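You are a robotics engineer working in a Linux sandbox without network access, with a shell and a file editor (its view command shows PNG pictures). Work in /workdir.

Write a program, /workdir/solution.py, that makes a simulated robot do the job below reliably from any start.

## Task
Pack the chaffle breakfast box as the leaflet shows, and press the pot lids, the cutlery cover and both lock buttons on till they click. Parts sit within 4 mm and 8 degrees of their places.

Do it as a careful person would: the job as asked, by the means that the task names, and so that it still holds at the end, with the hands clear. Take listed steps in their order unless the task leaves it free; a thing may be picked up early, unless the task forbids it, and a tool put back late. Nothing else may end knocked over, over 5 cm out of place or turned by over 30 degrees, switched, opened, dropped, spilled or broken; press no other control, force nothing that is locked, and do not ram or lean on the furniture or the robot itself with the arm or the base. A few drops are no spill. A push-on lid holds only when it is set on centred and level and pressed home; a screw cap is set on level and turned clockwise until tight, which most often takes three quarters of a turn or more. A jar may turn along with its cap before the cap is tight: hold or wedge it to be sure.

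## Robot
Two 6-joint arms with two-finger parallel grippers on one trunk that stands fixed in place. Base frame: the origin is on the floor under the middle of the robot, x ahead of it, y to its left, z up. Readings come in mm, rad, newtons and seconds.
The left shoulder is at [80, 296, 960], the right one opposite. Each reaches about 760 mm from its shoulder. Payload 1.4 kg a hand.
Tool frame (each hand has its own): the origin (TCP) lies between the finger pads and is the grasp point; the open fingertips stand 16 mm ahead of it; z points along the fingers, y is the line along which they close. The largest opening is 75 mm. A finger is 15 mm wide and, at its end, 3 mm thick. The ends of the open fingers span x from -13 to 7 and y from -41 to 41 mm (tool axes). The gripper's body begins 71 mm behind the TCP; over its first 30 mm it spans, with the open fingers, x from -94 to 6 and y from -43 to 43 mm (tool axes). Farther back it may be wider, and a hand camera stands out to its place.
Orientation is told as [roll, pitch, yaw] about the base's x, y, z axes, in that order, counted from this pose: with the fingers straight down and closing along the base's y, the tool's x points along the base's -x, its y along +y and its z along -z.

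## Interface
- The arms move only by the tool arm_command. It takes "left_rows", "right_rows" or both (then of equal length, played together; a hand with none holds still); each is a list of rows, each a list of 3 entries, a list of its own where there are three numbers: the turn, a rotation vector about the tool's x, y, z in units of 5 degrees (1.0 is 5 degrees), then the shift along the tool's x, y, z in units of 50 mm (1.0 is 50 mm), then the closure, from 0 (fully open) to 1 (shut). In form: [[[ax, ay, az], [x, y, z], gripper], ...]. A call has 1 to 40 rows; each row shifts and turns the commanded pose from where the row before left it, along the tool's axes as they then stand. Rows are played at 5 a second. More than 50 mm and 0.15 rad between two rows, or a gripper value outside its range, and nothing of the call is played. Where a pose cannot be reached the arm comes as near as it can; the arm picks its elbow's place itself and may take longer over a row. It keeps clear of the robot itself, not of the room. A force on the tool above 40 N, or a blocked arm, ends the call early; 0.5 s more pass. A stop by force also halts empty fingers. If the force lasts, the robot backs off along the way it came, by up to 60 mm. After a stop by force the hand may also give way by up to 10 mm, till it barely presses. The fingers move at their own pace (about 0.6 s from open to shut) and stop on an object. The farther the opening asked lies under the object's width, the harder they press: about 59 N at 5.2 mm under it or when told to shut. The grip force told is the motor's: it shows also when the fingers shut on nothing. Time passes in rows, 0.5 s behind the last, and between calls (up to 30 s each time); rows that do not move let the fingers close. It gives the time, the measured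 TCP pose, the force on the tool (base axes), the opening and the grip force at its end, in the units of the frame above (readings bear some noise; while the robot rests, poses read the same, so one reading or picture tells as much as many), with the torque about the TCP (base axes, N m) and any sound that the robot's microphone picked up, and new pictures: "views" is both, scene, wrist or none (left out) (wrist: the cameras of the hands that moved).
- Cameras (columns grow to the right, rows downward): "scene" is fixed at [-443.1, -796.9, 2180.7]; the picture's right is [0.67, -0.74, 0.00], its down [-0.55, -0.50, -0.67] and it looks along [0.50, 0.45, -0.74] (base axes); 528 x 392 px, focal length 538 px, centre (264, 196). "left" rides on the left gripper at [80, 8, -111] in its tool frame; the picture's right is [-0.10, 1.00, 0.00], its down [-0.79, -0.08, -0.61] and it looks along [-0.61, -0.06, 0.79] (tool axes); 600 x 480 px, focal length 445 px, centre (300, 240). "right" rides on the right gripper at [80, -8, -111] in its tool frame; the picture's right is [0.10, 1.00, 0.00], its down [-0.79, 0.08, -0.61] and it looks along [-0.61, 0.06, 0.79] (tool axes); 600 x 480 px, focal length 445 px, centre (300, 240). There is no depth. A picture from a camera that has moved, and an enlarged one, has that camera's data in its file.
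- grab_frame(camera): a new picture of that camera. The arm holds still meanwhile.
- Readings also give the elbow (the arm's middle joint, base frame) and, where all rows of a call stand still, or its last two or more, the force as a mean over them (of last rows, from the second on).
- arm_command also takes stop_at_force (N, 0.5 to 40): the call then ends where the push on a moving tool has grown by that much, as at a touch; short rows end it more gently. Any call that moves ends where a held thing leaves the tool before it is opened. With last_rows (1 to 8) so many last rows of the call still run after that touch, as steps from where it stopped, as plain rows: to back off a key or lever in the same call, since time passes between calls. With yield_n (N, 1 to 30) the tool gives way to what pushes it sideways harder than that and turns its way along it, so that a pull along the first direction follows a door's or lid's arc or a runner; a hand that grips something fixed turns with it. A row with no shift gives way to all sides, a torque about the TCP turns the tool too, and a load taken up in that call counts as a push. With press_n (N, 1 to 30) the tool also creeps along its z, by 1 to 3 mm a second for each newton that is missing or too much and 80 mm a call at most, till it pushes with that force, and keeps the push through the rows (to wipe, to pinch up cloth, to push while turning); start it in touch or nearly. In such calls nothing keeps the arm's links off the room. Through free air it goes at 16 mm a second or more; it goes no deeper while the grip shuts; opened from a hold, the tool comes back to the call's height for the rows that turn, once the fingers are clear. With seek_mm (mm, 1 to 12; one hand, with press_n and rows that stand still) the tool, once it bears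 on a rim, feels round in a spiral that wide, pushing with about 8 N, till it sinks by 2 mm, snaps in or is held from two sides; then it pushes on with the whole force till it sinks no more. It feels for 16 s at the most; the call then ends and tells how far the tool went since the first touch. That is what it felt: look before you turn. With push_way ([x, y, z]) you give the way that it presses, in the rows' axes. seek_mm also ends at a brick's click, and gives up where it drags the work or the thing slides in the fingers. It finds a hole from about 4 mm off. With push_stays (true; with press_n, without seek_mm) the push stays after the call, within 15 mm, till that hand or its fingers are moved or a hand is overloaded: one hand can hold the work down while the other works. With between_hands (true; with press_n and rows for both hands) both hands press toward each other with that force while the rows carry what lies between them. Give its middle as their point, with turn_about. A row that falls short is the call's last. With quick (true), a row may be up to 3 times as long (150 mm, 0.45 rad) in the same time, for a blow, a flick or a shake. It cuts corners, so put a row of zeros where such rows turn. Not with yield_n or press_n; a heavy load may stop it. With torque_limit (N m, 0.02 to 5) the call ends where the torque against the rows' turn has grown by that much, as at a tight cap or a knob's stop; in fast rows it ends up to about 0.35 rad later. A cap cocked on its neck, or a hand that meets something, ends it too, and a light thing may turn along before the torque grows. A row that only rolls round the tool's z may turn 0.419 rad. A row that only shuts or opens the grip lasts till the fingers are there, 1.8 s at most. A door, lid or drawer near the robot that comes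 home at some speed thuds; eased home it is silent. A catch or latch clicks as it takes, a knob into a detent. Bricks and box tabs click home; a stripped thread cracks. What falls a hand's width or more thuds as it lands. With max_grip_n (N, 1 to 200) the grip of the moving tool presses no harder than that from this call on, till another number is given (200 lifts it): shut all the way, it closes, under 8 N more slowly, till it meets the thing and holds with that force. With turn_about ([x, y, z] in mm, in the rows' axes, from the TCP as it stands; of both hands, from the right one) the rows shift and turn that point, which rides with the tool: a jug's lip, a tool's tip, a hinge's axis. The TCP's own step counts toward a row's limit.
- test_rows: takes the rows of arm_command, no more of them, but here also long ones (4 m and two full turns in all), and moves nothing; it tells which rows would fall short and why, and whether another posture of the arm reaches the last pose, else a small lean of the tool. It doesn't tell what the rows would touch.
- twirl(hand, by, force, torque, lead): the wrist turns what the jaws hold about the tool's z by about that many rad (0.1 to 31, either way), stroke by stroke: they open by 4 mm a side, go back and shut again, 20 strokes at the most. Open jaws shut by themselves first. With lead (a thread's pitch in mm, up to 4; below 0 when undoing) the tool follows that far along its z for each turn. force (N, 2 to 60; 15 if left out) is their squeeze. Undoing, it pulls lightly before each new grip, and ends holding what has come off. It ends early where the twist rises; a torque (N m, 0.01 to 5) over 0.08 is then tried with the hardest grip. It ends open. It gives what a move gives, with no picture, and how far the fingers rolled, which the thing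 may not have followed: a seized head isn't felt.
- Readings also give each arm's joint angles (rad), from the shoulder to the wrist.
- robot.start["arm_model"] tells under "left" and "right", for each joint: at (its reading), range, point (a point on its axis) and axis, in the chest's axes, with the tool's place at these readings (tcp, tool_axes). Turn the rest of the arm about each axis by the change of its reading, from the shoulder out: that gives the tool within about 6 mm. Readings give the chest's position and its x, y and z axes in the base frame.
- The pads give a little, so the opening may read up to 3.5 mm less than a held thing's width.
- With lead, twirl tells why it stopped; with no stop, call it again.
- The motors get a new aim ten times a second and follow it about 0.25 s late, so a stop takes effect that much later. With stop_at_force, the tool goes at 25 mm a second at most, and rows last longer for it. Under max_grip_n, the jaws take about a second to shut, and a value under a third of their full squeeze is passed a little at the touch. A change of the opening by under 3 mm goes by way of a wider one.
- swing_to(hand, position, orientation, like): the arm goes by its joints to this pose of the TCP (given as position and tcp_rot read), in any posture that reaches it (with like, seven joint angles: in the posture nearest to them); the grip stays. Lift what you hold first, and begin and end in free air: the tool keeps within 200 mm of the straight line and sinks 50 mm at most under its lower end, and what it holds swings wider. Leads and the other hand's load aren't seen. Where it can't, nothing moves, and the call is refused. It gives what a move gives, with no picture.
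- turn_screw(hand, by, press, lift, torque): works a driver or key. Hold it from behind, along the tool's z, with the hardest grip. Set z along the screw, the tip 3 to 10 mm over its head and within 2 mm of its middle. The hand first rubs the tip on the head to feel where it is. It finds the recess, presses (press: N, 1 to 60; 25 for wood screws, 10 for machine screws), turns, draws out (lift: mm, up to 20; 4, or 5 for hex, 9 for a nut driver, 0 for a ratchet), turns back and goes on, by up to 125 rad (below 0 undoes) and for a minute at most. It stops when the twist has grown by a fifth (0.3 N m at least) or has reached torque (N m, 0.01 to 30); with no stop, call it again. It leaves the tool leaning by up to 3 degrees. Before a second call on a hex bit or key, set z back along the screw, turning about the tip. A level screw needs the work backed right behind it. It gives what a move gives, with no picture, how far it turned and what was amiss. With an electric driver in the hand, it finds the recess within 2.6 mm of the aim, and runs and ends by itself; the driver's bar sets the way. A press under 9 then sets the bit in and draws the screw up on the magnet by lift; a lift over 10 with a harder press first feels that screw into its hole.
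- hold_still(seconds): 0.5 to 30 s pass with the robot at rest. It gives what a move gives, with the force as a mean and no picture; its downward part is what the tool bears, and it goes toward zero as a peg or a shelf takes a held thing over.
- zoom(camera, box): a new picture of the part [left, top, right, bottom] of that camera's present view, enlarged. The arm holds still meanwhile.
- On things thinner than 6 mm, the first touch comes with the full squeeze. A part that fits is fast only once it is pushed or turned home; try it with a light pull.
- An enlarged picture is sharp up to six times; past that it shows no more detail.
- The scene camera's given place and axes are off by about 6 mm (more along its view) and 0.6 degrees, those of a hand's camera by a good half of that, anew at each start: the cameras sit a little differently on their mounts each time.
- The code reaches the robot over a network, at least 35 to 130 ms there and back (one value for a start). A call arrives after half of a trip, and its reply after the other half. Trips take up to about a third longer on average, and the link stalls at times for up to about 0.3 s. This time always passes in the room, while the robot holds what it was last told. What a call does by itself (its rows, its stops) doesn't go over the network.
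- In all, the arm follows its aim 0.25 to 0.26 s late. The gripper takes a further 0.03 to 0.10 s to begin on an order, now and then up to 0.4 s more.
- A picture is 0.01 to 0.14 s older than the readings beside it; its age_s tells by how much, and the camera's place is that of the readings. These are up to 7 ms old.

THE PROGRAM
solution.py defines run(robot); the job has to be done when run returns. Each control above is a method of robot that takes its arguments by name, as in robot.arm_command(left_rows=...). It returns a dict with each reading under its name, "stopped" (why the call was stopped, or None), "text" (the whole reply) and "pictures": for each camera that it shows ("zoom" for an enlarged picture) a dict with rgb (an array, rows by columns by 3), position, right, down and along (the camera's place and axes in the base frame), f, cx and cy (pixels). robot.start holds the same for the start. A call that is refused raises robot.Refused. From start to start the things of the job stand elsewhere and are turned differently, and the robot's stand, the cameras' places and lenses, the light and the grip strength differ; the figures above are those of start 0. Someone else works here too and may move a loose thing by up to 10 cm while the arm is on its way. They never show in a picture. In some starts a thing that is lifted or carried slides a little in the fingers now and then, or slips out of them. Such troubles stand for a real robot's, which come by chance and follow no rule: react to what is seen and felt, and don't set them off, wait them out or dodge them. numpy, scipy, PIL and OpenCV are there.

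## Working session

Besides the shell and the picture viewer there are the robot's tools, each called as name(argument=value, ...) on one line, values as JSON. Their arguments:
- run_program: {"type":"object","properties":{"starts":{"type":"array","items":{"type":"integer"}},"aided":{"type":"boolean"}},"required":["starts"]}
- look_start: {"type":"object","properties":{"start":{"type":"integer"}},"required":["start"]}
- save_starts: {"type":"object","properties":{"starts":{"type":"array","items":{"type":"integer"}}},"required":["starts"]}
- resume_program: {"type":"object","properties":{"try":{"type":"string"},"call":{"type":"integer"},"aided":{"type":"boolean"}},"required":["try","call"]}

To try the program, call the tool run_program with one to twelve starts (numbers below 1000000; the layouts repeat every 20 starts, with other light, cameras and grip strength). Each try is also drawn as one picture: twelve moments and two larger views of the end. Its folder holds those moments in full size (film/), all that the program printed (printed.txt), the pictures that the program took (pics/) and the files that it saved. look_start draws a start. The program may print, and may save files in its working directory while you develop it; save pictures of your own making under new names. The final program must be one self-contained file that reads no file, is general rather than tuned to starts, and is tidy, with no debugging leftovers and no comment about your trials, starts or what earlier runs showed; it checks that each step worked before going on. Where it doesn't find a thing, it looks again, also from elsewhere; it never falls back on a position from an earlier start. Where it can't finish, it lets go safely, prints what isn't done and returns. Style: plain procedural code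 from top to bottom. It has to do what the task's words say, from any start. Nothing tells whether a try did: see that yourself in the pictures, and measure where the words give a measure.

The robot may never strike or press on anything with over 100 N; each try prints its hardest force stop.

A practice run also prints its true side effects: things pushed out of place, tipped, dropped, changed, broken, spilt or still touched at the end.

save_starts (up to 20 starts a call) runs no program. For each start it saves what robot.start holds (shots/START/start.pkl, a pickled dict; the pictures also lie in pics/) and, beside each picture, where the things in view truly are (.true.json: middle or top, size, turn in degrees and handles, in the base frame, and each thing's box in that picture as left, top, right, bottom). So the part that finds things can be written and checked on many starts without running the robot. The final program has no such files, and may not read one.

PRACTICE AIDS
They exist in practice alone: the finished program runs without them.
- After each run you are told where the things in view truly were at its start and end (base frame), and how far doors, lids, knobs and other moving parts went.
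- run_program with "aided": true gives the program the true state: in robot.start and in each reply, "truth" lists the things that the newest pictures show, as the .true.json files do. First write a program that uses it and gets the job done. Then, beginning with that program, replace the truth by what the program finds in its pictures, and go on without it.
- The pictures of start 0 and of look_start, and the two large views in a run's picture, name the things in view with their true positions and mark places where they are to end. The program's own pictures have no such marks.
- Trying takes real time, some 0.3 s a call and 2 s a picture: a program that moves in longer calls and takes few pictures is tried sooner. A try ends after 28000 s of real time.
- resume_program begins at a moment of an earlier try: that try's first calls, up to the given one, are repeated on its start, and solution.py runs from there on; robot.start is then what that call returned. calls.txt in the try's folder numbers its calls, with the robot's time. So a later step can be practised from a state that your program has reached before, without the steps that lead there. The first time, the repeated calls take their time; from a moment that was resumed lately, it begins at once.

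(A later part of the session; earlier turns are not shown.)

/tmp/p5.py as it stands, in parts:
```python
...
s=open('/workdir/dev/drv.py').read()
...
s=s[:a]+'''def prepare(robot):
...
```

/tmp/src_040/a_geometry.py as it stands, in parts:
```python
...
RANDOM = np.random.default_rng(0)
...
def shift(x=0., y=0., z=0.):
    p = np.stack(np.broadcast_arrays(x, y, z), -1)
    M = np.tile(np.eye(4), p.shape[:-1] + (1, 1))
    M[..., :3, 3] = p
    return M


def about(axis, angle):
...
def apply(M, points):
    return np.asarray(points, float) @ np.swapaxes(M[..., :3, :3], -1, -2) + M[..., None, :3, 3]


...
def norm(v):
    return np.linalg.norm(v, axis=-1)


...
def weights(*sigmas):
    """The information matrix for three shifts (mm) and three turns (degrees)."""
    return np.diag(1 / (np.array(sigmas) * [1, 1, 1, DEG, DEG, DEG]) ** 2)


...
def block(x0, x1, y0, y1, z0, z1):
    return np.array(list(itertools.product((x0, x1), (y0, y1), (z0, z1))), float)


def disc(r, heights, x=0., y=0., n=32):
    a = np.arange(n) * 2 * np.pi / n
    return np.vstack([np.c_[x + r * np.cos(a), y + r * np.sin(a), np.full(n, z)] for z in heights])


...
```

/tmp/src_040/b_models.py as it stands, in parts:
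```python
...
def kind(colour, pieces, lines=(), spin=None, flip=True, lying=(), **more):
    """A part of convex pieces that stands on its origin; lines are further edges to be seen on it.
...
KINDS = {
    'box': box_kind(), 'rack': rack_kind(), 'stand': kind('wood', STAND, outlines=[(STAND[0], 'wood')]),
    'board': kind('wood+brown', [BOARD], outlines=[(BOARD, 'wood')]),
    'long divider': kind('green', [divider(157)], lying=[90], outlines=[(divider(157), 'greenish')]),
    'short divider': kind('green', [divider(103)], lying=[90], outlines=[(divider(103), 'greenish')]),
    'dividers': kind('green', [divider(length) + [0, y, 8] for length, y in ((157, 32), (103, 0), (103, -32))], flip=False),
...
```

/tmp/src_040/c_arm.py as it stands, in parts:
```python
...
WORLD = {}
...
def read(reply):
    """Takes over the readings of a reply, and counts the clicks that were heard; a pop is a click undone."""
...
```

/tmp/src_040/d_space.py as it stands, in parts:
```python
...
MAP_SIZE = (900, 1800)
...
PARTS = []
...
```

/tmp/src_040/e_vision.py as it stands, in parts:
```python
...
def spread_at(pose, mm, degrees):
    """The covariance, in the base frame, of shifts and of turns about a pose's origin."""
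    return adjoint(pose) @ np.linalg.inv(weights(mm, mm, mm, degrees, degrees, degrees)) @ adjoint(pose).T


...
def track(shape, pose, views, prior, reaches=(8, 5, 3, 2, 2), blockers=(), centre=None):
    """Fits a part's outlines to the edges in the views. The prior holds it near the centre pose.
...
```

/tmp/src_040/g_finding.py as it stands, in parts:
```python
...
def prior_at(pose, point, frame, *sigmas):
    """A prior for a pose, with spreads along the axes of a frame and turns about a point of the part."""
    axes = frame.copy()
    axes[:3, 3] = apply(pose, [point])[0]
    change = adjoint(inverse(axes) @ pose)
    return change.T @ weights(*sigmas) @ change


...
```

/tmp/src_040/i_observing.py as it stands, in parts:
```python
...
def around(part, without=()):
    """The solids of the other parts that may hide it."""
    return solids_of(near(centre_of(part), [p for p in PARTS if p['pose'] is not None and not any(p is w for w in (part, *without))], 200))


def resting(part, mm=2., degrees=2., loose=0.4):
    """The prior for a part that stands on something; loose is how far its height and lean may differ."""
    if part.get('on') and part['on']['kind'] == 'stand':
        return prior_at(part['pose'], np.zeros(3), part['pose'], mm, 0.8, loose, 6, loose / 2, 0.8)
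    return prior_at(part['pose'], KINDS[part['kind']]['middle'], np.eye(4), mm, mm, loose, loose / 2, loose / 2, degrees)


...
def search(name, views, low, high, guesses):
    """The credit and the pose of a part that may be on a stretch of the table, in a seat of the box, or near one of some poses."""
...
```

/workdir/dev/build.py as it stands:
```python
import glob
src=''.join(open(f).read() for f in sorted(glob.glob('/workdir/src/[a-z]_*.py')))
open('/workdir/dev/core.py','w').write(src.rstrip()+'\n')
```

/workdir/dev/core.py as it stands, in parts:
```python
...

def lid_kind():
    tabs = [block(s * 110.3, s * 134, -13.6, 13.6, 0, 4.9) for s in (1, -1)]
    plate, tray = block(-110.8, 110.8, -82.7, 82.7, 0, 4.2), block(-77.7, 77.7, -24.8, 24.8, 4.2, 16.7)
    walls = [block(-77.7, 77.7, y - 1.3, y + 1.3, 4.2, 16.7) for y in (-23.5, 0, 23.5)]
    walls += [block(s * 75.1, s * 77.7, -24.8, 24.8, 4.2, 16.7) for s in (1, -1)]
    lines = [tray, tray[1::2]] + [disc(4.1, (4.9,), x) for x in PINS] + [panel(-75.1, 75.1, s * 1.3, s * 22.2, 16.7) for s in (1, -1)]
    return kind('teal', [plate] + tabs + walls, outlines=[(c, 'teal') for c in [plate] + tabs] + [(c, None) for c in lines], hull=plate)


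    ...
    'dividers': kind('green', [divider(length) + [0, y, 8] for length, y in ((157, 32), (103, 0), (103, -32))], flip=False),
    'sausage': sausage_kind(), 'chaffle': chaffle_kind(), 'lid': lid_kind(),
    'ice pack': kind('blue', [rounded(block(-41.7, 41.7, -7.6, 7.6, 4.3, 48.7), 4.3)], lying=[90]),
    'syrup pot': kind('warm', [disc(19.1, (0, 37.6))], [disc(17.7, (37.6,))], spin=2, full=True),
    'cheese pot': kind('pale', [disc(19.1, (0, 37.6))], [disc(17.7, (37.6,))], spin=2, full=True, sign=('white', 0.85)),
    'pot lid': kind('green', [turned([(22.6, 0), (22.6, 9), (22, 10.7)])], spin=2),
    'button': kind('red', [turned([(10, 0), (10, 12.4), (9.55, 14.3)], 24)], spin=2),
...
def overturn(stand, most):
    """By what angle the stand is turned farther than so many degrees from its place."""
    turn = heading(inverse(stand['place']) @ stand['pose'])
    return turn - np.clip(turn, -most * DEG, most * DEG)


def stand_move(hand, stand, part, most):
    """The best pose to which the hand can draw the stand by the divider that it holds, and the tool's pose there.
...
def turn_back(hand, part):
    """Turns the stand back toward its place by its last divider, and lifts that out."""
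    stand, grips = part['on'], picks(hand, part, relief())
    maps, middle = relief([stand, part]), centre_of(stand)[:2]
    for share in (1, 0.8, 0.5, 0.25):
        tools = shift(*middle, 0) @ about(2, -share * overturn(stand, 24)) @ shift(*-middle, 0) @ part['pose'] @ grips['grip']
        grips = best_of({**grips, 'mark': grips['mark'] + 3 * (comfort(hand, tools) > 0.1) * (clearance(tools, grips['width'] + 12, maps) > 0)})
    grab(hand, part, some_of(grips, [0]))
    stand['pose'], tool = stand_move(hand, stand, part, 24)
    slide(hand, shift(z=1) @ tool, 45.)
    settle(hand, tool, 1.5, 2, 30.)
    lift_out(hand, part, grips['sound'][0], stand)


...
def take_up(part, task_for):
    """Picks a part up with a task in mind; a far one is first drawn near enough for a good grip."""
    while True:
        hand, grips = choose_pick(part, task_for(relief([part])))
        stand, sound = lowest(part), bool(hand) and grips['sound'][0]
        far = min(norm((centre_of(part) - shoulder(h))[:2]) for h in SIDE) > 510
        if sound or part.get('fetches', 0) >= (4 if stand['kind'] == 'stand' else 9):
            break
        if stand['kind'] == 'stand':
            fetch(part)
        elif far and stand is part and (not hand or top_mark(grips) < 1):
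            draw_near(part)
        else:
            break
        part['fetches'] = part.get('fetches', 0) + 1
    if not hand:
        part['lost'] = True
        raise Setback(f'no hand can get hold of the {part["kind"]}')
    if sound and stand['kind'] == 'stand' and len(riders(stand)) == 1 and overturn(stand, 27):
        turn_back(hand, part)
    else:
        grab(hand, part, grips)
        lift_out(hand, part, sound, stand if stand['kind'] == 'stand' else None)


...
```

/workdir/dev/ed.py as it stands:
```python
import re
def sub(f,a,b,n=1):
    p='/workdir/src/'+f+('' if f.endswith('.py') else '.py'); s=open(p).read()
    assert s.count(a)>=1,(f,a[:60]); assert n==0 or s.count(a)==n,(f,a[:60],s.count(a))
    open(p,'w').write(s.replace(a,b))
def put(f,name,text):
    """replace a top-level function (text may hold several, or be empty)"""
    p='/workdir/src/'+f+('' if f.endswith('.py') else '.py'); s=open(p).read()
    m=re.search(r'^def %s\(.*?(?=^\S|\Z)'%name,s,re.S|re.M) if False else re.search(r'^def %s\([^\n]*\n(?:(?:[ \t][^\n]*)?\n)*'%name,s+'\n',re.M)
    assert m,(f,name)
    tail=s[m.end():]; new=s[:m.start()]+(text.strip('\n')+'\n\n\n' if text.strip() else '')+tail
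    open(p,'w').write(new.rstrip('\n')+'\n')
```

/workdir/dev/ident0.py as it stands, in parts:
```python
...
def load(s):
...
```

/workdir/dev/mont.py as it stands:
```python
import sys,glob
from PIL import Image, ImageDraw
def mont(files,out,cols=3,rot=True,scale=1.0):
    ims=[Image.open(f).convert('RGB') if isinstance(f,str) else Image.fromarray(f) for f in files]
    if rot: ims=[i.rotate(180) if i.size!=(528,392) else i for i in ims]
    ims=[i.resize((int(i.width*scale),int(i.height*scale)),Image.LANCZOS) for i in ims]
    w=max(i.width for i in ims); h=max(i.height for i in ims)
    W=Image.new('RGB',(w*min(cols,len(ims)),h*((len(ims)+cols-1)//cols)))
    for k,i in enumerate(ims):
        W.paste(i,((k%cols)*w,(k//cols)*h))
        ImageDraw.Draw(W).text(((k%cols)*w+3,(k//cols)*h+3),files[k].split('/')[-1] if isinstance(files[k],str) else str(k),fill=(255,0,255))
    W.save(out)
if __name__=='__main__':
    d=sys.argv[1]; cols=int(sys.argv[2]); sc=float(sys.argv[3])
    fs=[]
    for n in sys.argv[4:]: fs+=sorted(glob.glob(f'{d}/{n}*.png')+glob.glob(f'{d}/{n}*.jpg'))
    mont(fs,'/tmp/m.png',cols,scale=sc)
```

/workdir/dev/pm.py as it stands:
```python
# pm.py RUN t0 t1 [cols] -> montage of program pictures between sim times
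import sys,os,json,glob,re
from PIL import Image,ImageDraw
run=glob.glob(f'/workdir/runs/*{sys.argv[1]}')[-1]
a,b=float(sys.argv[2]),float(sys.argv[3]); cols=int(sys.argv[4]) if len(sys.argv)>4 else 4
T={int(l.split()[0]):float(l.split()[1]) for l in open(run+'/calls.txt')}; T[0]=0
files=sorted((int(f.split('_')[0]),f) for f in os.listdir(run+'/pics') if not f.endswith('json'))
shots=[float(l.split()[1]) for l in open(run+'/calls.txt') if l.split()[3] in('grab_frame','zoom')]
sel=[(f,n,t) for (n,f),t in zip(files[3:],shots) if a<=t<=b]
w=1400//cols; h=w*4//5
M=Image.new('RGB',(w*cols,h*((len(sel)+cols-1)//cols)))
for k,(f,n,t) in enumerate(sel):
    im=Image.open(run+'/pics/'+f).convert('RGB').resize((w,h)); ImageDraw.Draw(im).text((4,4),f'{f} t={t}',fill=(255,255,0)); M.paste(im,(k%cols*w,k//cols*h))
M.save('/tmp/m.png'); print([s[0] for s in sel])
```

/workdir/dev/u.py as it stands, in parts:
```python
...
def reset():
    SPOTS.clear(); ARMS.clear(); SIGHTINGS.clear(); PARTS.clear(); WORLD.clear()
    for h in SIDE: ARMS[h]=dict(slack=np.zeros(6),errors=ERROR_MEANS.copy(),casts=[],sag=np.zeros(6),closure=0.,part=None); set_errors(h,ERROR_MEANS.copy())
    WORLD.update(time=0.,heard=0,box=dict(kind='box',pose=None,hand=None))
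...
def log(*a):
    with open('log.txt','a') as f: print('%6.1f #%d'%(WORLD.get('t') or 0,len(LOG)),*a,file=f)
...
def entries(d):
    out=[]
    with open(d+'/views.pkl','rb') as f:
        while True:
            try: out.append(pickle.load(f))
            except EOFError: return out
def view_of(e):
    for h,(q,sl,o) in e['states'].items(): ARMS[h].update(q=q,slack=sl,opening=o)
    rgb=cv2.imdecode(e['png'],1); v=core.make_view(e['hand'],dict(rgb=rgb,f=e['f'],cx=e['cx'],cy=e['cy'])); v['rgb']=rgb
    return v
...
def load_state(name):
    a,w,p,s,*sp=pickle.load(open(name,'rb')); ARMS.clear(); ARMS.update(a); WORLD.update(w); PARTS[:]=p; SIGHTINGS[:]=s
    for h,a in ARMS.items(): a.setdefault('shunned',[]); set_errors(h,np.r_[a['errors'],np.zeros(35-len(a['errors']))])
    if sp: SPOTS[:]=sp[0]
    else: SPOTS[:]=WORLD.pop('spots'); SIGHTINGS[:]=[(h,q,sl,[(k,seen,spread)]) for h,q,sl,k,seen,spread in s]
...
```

View /tmp/m.png

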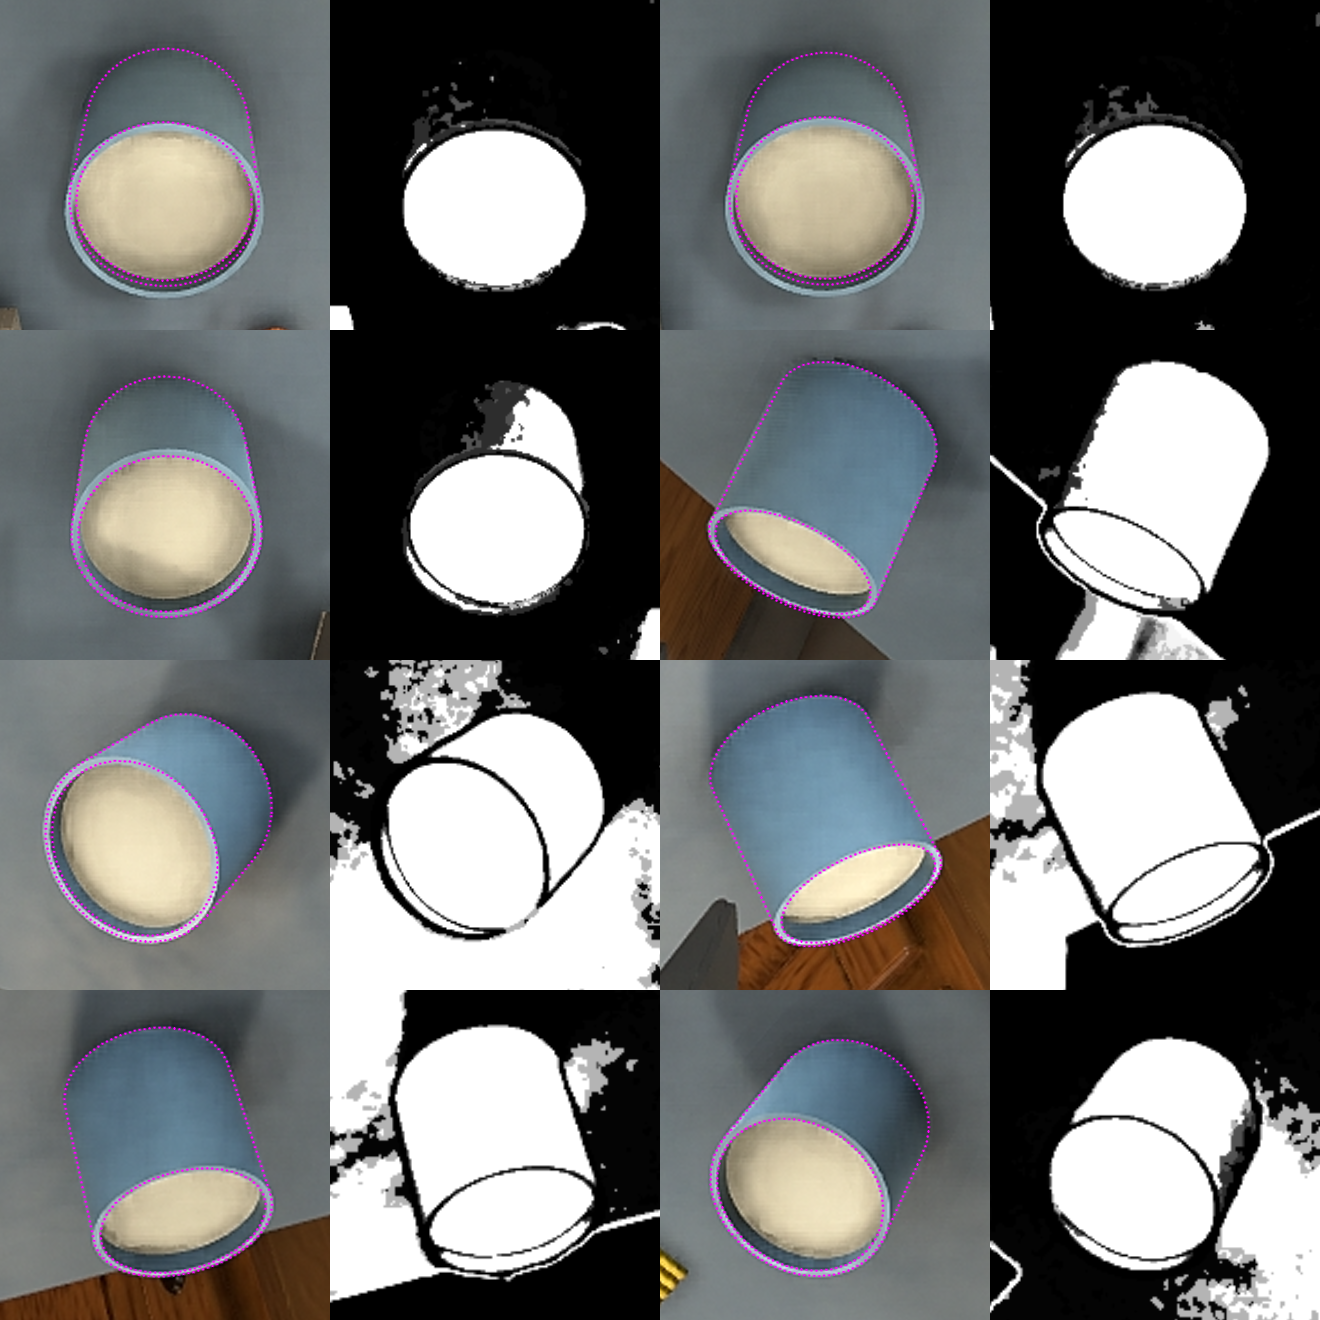

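```bash
cd /workdir; grep -n "^def disc" -A5 src/a_geometry.py; cat > /tmp/pot2.py <<'E'
import sys; sys.path.insert(0,'/workdir/dev')
from u import *
reset(); WORLD['table']=np.ones(MAP_SIZE,bool)
out=pickle.load(open('/tmp/pot.pkl','rb'))
def pot(level,wall=None,cream='white'):
    body,fill=disc(19.1,(0,37.6)),disc(17.7,(level,))
    rim=list(apply(about(2,np.arange(10)*np.pi/5),block(17.7,18.4,-5.9,5.9,level,37.6)))
    return kind('pale',[disc(19.1,(0,level))]+rim,spin=2,outlines=[(body,wall),(disc(17.7,(37.6,)),None)]+([(fill,cream)] if cream!='no' else []))
plain=kind('pale',[disc(19.1,(0,37.6))],spin=2,outlines=[(disc(19.1,(0,37.6)),None),(disc(17.7,(37.6,)),None)])
ref=[]
for v,P in out:
    fs=[track(pot(32.5),P@shift(*RANDOM.normal(size=3)*[1.5,1.5,4]),[v],weights(20,20,12,3,3,1),(5,3,2,2,2)) for k in range(15)]
    ref.append(max(fs,key=lambda f:f[2])[0])
for level in (30,31,31.5,32,32.5,33,34):
    S=pot(level); print(level,np.array([track(S,P,[v],weights(20,20,12,3,3,1),(3,2,2,2))[2] for (v,_),P in zip(out,ref)]))
for name,S in (('old',KINDS['cheese pot']),('plain',plain),('cream',pot(32.5)),('cream+pale',pot(32.5,'pale')),('creamNone',pot(32.5,None,None))):
    R=[]; rg=np.random.default_rng(1)
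    for (v,_),P in zip(out,ref):
        v={**v,'slop':spread_at(v['pose']@shift(z=150),0.7,0.15)}; r=[]
        for k in range(25):
            P0=P@shift(*rg.normal(size=3)*[2,2,0.7]); f=track(S,P0,[v],prior_at(P0,S['middle'],np.eye(4),3,3,.5,.25,.25,3),(10,7,5,3,2,2))
            r.append([f[2],norm((apply(f[0],[[0,0,30]])-apply(P,[[0,0,30]]))[0,:2])])
        away=np.max([track(S,P@shift(*d),[v],prior_at(P,S['middle'],np.eye(4),3,3,.5,.25,.25,3),(10,7,5,3,2,2))[2] for d in([15,0,0],[-15,0,0],[0,15,0],[0,-15,0])])
        R.append([*np.mean(r,0),away])
    print(name); print(np.array(R).T)
E
python3 /tmp/pot2.py
```

```text
98:def disc(r, heights, x=0., y=0., n=32):
99-    a = np.arange(n) * 2 * np.pi / n
100-    return np.vstack([np.c_[x + r * np.cos(a), y + r * np.sin(a), np.full(n, z)] for z in heights])
101-
102-
103-def rounded(corners, r):
30 [0.67 0.78 0.79 0.84 0.84 0.78 0.74 0.86]
31 [0.79 0.79 0.8  0.7  0.86 0.76 0.72 0.84]
31.5 [0.81 0.89 0.85 0.82 0.94 0.83 0.85 0.94]
32 [0.79 0.91 0.92 0.9  0.96 0.83 0.83 0.94]
32.5 [0.82 0.91 0.93 0.89 0.97 0.82 0.82 0.94]
33 [0.8  0.9  0.93 0.87 0.98 0.79 0.84 0.97]
34 [0.69 0.78 0.82 0.77 0.87 0.72 0.73 0.86]
old
[[0.54 0.45 0.52 0.78 0.82 0.82 0.75 0.81]
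 [0.26 1.39 1.4  0.71 0.15 0.33 0.34 0.26]
 [0.18 0.2  0.18 0.11 0.1  0.29 0.29 0.24]]
plain
[[0.78 0.62 0.69 0.89 0.95 0.85 0.79 0.96]
 [0.23 1.17 0.9  0.4  0.19 0.34 0.33 0.23]
 [0.23 0.22 0.22 0.15 0.1  0.31 0.32 0.26]]
cream
[[0.8  0.87 0.93 0.88 0.97 0.82 0.82 0.96]
 [0.2  0.22 0.14 0.5  0.14 0.27 0.29 0.22]
 [0.19 0.18 0.18 0.14 0.1  0.25 0.24 0.26]]
cream+pale
[[0.62 0.58 0.79 0.79 0.85 0.79 0.78 0.85]
 [0.2  0.61 0.18 0.82 0.14 0.29 0.3  0.24]
 [0.16 0.16 0.17 0.17 0.09 0.25 0.27 0.24]]
creamNone
[[0.81 0.85 0.92 0.88 0.97 0.82 0.82 0.96]
 [0.21 0.29 0.17 0.49 0.14 0.27 0.28 0.22]
 [0.19 0.21 0.21 0.16 0.11 0.29 0.29 0.25]]
```

```bash
cd /workdir; cat > /tmp/e.py <<'E'
import sys; sys.path.insert(0,'/workdir/dev')
from ed import *
sub('b_models',"""    'cheese pot': kind('pale', [disc(19.1, (0, 37.6))], [disc(17.7, (37.6,))], spin=2, full=True, sign=('white', 0.85)),
""","")
sub('b_models',"'lid': lid_kind(),","'lid': lid_kind(), 'cheese pot': cheese_pot_kind(),")
sub('b_models',"def lid_kind():",'''def cheese_pot_kind():
    """Its wall can take on the table's colour, so only the cream is told by its colour."""
    rim = apply(about(2, np.arange(10) * np.pi / 5), block(17.7, 18.4, -5.9, 5.9, 32.5, 37.6))
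    outlines = [(disc(19.1, (0, 37.6)), None), (disc(17.7, (37.6,)), None), (disc(17.7, (32.5,)), 'white')]
    return kind('pale', [disc(19.1, (0, 32.5)), *rim], spin=2, outlines=outlines, full=True, sign=('white', 0.85))


def lid_kind():''')
E
python3 /tmp/e.py; python3 dev/build.py; grep -n "\.ck" dev/drv.py; cat > /tmp/pot3.py <<'E'
import sys,re,glob; sys.path.insert(0,'/workdir/dev')
from u import *
new=KINDS['cheese pot']; old=kind('pale', [disc(19.1, (0, 37.6))], [disc(17.7, (37.6,))], spin=2, full=True, sign=('white', 0.85))
print(new['size'],new['middle'],len(new['hull']),len(old['hull']))
for run in sorted(glob.glob('/workdir/runs/039_*')):
    n=run[-3:]; L=open(run+'/log.txt').read().splitlines()
    t13=[l.split()[0] for l in L if 'STEP 13 ' in l][0]
    ts=[float(l.split()[0]) for l in L if re.search('observe box.*cheese pot s',l)][-2:]
    reset(); load_state('/workdir/ck/%s_%s.ck'%(n,t13)); E=entries(run); pot=[p for p in PARTS if p['kind']=='cheese pot'][0]
    for t in ts:
        V=[view_of(e) for e in [e for e in E if e['t']<=t+0.05][-2:]]; s=''
        for S in (old,new):
            KINDS['cheese pot']=S; rg=np.random.default_rng(0)
            F=[track(S,pot['pose']@shift(*rg.normal(size=2)*1.5),V,resting(pot,1.5,2),(10,7,5,3,2,2),around(pot)) for _ in range(10)]
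            X=np.array([(f[0]-pot['pose'])[:2,3] for f in F]); s+=' | s%.2f d%s sd%.2f'%(np.mean([f[2] for f in F]),X.mean(0).round(1),norm(X.std(0)))
        print(n,t,s)
E
python3 /tmp/pot3.py
```

```text
94:    open('/workdir/ck/%s_%.1f.ck'%(START,WORLD['t']),'wb').write(b); L('=== CHECKPOINT step',step,'call',CALLS[0],'cpu %.0f'%time.process_time(),'rss',resource.getrusage(0).ru_maxrss//1024,time.strftime('%H:%M'))
100:        restore(min(glob.glob('/workdir/ck/%s_*.ck'%START),key=lambda f:abs(float(f.split('_')[-1][:-3])-t))); WORLD['robot']=robot; t0=WORLD['t']; core.read(robot.start)
[38.2  38.65 37.6 ] [ 0.   0.  18.8] 41 32Traceback (most recent call last):
  File "/tmp/pot3.py", line 9, in <module>
    reset(); load_state('/workdir/ck/%s_%s.ck'%(n,t13)); E=entries(run); pot=[p for p in PARTS if p['kind']=='cheese pot'][0]
             ~~~~~~~~~~^^^^^^^^^^^^^^^^^^^^^^^^^^^^^^^^
  File "/workdir/dev/u.py", line 49, in load_state
    a,w,p,s,*sp=pickle.load(open(name,'rb')); ARMS.clear(); ARMS.update(a); WORLD.update(w); PARTS[:]=p; SIGHTINGS[:]=s
                ~~~~~~~~~~~^^^^^^^^^^^^^^^^^
_pickle.UnpicklingError: invalid load key, 'x'.
```

```bash
cd /workdir; sed -n 90,98p dev/drv.py; sed -i "s#load_state('/workdir/ck/%s_%s.ck'%(n,t13))#open('/tmp/ck.pkl','wb').write(__import__('zlib').decompress(open('/workdir/ck/%s_%s.ck'%(n,t13),'rb').read())); a,w,p=pickle.load(open('/tmp/ck.pkl','rb'))[:3]; ARMS.update(a); WORLD.update(w); PARTS[:]=p#" /tmp/pot3.py; python3 /tmp/pot3.py
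```

```text
    wrap('seat_error',None,lambda r,p,s:(p['kind'],r[0].round(1),float(r[1])))
def checkpoint(step):
    WORLD['step']=step; core.read(WORLD['robot'].hold_still(seconds=0.5))
    b=zlib.compress(pickle.dumps((ARMS,{k:v for k,v in WORLD.items() if k!='robot'},PARTS,SIGHTINGS,SPOTS,CALLS[0])),1)
    open('/workdir/ck/%s_%.1f.ck'%(START,WORLD['t']),'wb').write(b); L('=== CHECKPOINT step',step,'call',CALLS[0],'cpu %.0f'%time.process_time(),'rss',resource.getrusage(0).ru_maxrss//1024,time.strftime('%H:%M'))
def restore(name):
    a,w,p,s,sp,c=pickle.loads(zlib.decompress(open(name,'rb').read())); ARMS.clear(); ARMS.update(a); [x.setdefault('shunned',[]) for x in ARMS.values()]; WORLD.update(w); PARTS[:]=p; SIGHTINGS[:]=s; SPOTS[:]=sp; CALLS[0]=c
def setup(robot):
    hooks(); robot=Counting(robot); t=robot.start['t']
[38.2  38.65 37.6 ] [ 0.   0.  18.8] 41 32
151 679.5  | s0.60 d[-0.1  0.5] sd0.92 | s0.82 d[0.5 0.2] sd0.33
151 733.8  | s0.48 d[ 0.2 -1.1] sd1.41 | s0.58 d[-0.4 -1.2] sd0.30
153 941.9  | s0.62 d[ 0.3 -0.3] sd0.50 | s0.93 d[0.2 1. ] sd0.27
153 1018.2  | s0.47 d[0.4 0.2] sd0.89 | s0.52 d[0.5 0.9] sd0.61
160 1010.9  | s0.75 d[ 0.3 -0. ] sd0.90 | s0.88 d[ 0.3 -0.3] sd0.35
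160 1067.4  | s0.53 d[-0.  -1.2] sd0.93 | s0.58 d[-0. -1.] sd0.50
162 1004.8  | s0.87 d[-0.6 -0.4] sd0.44 | s0.90 d[-0.5 -0.4] sd0.28
162 1056.7  | s0.48 d[-0.1 -0.7] sd0.67 | s0.52 d[-0.  -0.6] sd0.28
163 879.1  | s0.70 d[ 0.3 -0.5] sd0.93 | s0.90 d[-0.1 -0.2] sd0.30
163 942.2  | s0.78 d[ 0.4 -0.5] sd0.48 | s0.88 d[ 0.4 -0.5] sd0.37
167 736.3  | s0.69 d[-0.1 -0.2] sd0.85 | s0.92 d[-0.1  0.2] sd0.27
167 789.4  | s0.68 d[-0.3  0.9] sd0.50 | s0.84 d[-0.2  0.8] sd0.27
168 995.3  | s0.82 d[-0.2 -0.5] sd0.65 | s0.90 d[-0.2 -0.6] sd0.27
168 1061.3  | s0.51 d[-0.8  1.2] sd0.83 | s0.76 d[-0.5  0.2] sd0.29
177 748.6  | s0.55 d[ 0.5 -0. ] sd0.35 | s0.82 d[0.5 0.8] sd0.31
177 792.4  | s0.50 d[ 0.6 -0.8] sd0.49 | s0.55 d[ 0.6 -0.8] sd0.39
```

```bash
cd /workdir; cat > /tmp/e.py <<'E'
import sys; sys.path.insert(0,'/workdir/dev')
from ed import *
sub('b_models',"""    rim = apply(about(2, np.arange(10) * np.pi / 5), block(17.7, 18.4, -5.9, 5.9, 32.5, 37.6))
""","""    sections = np.stack([disc(r, (z,), n=16) for r in (17.7, 19.1) for z in (32.5, 37.6)], 1)
    rim = np.concatenate([sections, np.roll(sections, 1, 0)], 1)
""")
E
python3 /tmp/e.py; python3 dev/build.py; python3 /tmp/pot3.py | head -7; grep -n "def stand_move" -A26 src/j_handling.py; for d in runs/039_*; do echo $d $(grep -E "find_again -> stand True|turn_back|drag stand" $d/log.txt | awk '{print ($4=="find_again")?$NF:$4}' | tr '\n' ' '); done; python3 dev/pm.py 040_start201 205 400 6
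```

```text
[38.2 38.2 37.6] [ 0.   0.  18.8] 33 32
151 679.5  | s0.60 d[-0.1  0.5] sd0.92 | s0.81 d[0.5 0.2] sd0.34
151 733.8  | s0.48 d[ 0.2 -1.1] sd1.41 | s0.59 d[-0.3 -1.2] sd0.31
153 941.9  | s0.62 d[ 0.3 -0.3] sd0.50 | s0.95 d[0.2 1. ] sd0.27
153 1018.2  | s0.47 d[0.4 0.2] sd0.89 | s0.53 d[0.4 0.7] sd0.66
160 1010.9  | s0.75 d[ 0.3 -0. ] sd0.90 | s0.89 d[ 0.3 -0.3] sd0.36
160 1067.4  | s0.53 d[-0.  -1.2] sd0.93 | s0.59 d[-0. -1.] sd0.50
294:def stand_move(hand, stand, part, most):
295-    """The best pose to which the hand can draw the stand by the divider that it holds, and the tool's pose there.
296-
297-    It brings a part within easier reach, and leaves the stand near its place and turned by so many degrees at most.
298-    """
299-    handle, middle, start = ARMS[hand]['part'], centre_of(stand)[:2], tool_pose(hand)
300-    ahead, turn = RANDOM.uniform([0, -1], [1, 1], (2500, 2)).T * RANDOM.choice([0.4, 1], 2500)
301-    ahead[:100], turn[0] = 0, 0
302-    across = stand['pose'][:2, 1] * np.sign(stand['pose'][:2, 1] @ (shoulder(hand)[:2] - middle))
303-    ways = (about(2, 0.3 * turn)[:, :2, :2] @ across) * 45 * ahead[:, None]
304-    moves = shift(*(middle + ways).T, 0) @ about(2, 0.6 * turn) @ shift(*-middle, 0)
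305-    away, strayed = (moves @ part['pose'])[:, :2, 3] - shoulder(hand)[:2], unscrew(inverse(stand['place']) @ moves @ stand['pose'])
306-    askew = np.arccos(np.minimum(abs((unit(away) * (moves @ part['pose'])[:, :2, 0]).sum(1)), 1))
307-    worth = -np.maximum(norm(away), 490) / 25 - 2 * askew * np.clip((norm(away) - 500) / 80, 0, 1) - 0.2 * abs(turn)
308-    worth -= np.maximum(norm(strayed[:, :2]) - 38, 0) + np.maximum(abs(strayed[:, 5]) / DEG - most, 0)
309-    cloud, maps = with_riders(stand)['cloud'], relief([stand, *riders(stand)])
310-    for share in (1, 0.75, 0.5, 0.25):
311-        some = np.flatnonzero(np.isfinite(worth))
312-        between = start @ screw(share * unscrew(inverse(start) @ moves[some] @ start))
313-        free = above(shift(z=3) @ between @ inverse(start) @ stand['pose'], cloud, maps[1]) > 0
314-        free &= (comfort(hand, between) > 0) & (comfort(hand, shift(z=HOVER * (share == 1)) @ between) > 0)
315-        free[free] = clearance(shift(z=2) @ between[free], np.full(free.sum(), handle['width'] + 12 * (share == 1)), maps) > 0
316-        worth[some[~free]] = -np.inf
317-    move = moves[worth.argmax()]
318-    return move @ stand['pose'], move @ start
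319-
320-
runs/039_start151
runs/039_start153 drag -62.18
runs/039_start160 drag -131.95 -136.38
runs/039_start162 drag -60.90 -60.04
runs/039_start163 drag -82.96
runs/039_start167 -64.62
runs/039_start168 drag -66.55
runs/039_start177
['153_left.png', '161_right.png', '169_right.png', '171_right.png', '180_right.png', '191_right.png', '193_right.png', '203_right.png', '218_right.png', '221_left.png', '239_left.png', '241_left.png', '243_left.png', '245_left.png', '247_left.png', '250_left.png', '265_left.png', '267_left.png', '269_left.png', '272_left.png', '274_left.png', '276_left.png', '279_left.png', '290_right.png', '291_left.png', '292_left.png', '296_right.png', '297_left.png', '312_right.png', '313_left.png', '316_left.png']
```

View /tmp/m.png

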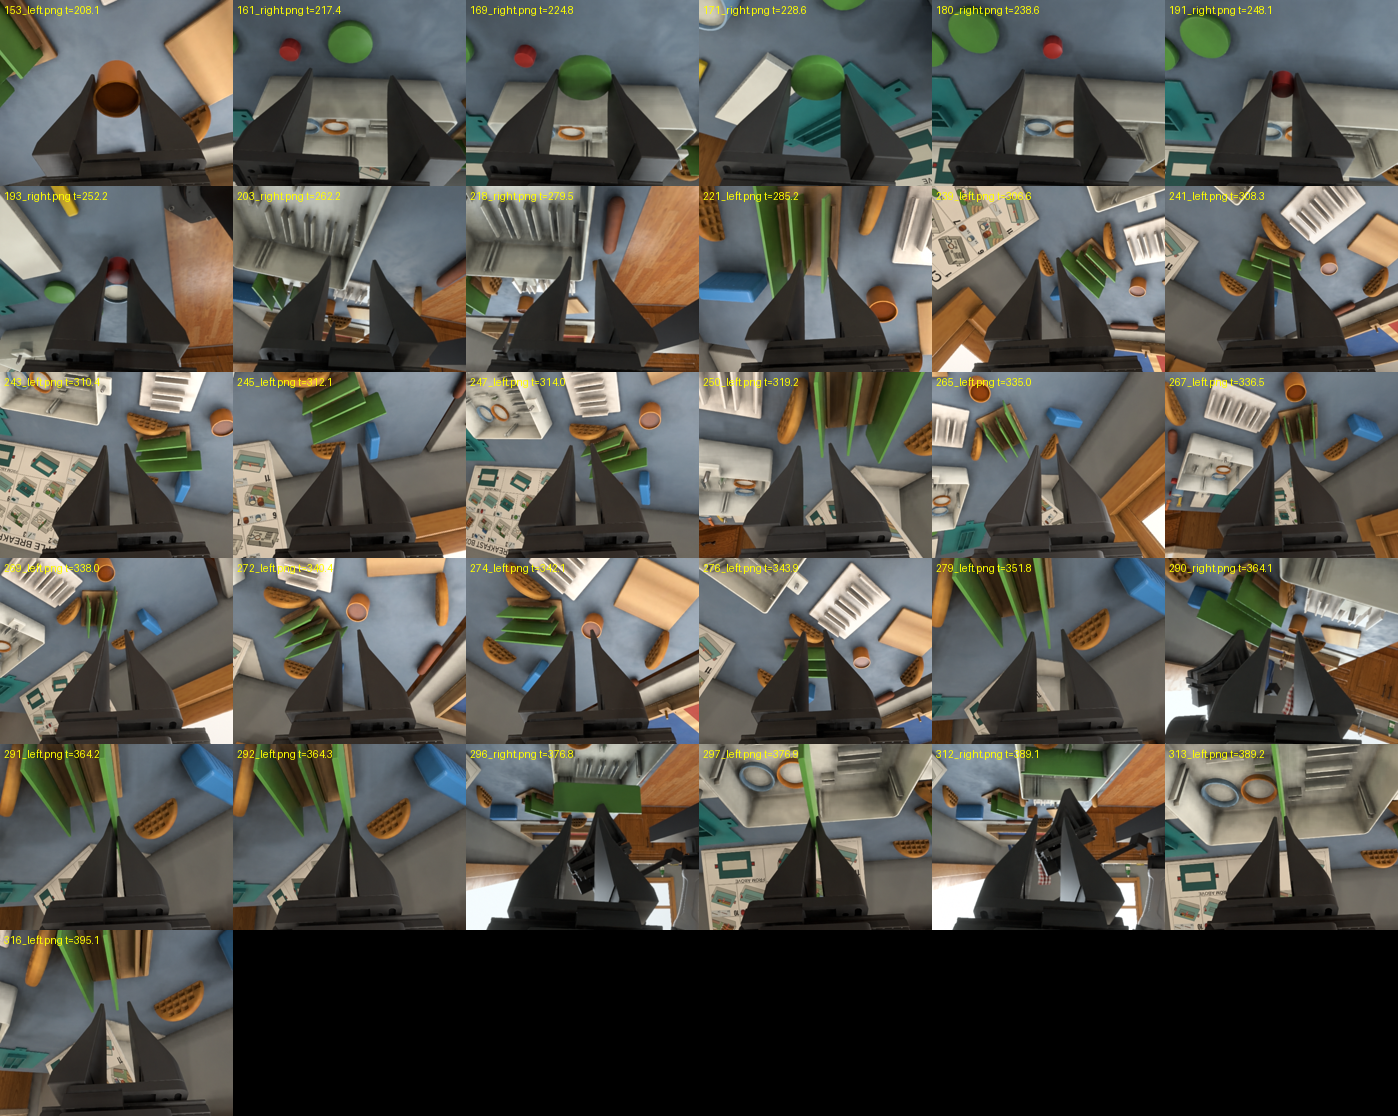

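```bash
cd /workdir; cat > /tmp/e.py <<'E'
import sys; sys.path.insert(0,'/workdir/dev')
from ed import *
sub('k_job',"overturn(stand, 27)","overturn(stand, 24)")
sub('j_handling',"overturn(stand, 24)","overturn(stand, 19)")
sub('j_handling',"stand_move(hand, stand, part, 24)","stand_move(hand, stand, part, 19)")
E
python3 /tmp/e.py; python3 dev/build.py; python3 dev/lint.py; cp solution.py /tmp/solution_040.py; cp dev/core.py solution.py; cp -r src /tmp/src_041; (cd dev; timeout 200 python3 dry.py 1,10 | cut -c1-300)
```

```text
unused top ['run']
dups ['KINDS']
long lines 0 150
Counter({'box': 21, 'heard': 10, 'fixtures': 6, 'table': 6, 'robot': 4, 'time': 2})
start1 t708 cpu19 -1  : gRl1 parkl1 gLl2 parkl2 gLl10 parkl10 gRl12 parkl12 gRl23 drag135/0 | 0lo: gLl13~11 drag26/16 LOOK gLl52 seatl52 | 9ch: gLl60~50 <tip l59 r34->32 at[ 3.  0. 32.]->[ 4.  0. 32.] move[-9. -9. -2.] back40->46> parkl52 gLl2 seatl2
start10 t840 cpu24 -1  : gRl5 parkl5 gRl5 parkl5 gLl1 parkl1 gRl0 drag161/0 | 0lo: gLl5 drag37/14 LOOK gLl2 drag0/0 LOOK gLl1 drag0/0 LOOK gLl0 drag0/0 LOOK gLl17~10 HO HO seatl18 | 3sa: gLl7 HO seatl16 | 9ch: gLl54~32 parkl54 gLl4 seatl4 | 18sp: draw LOOK gLl46~21 parkl46 gRl10 seatl1d12
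```

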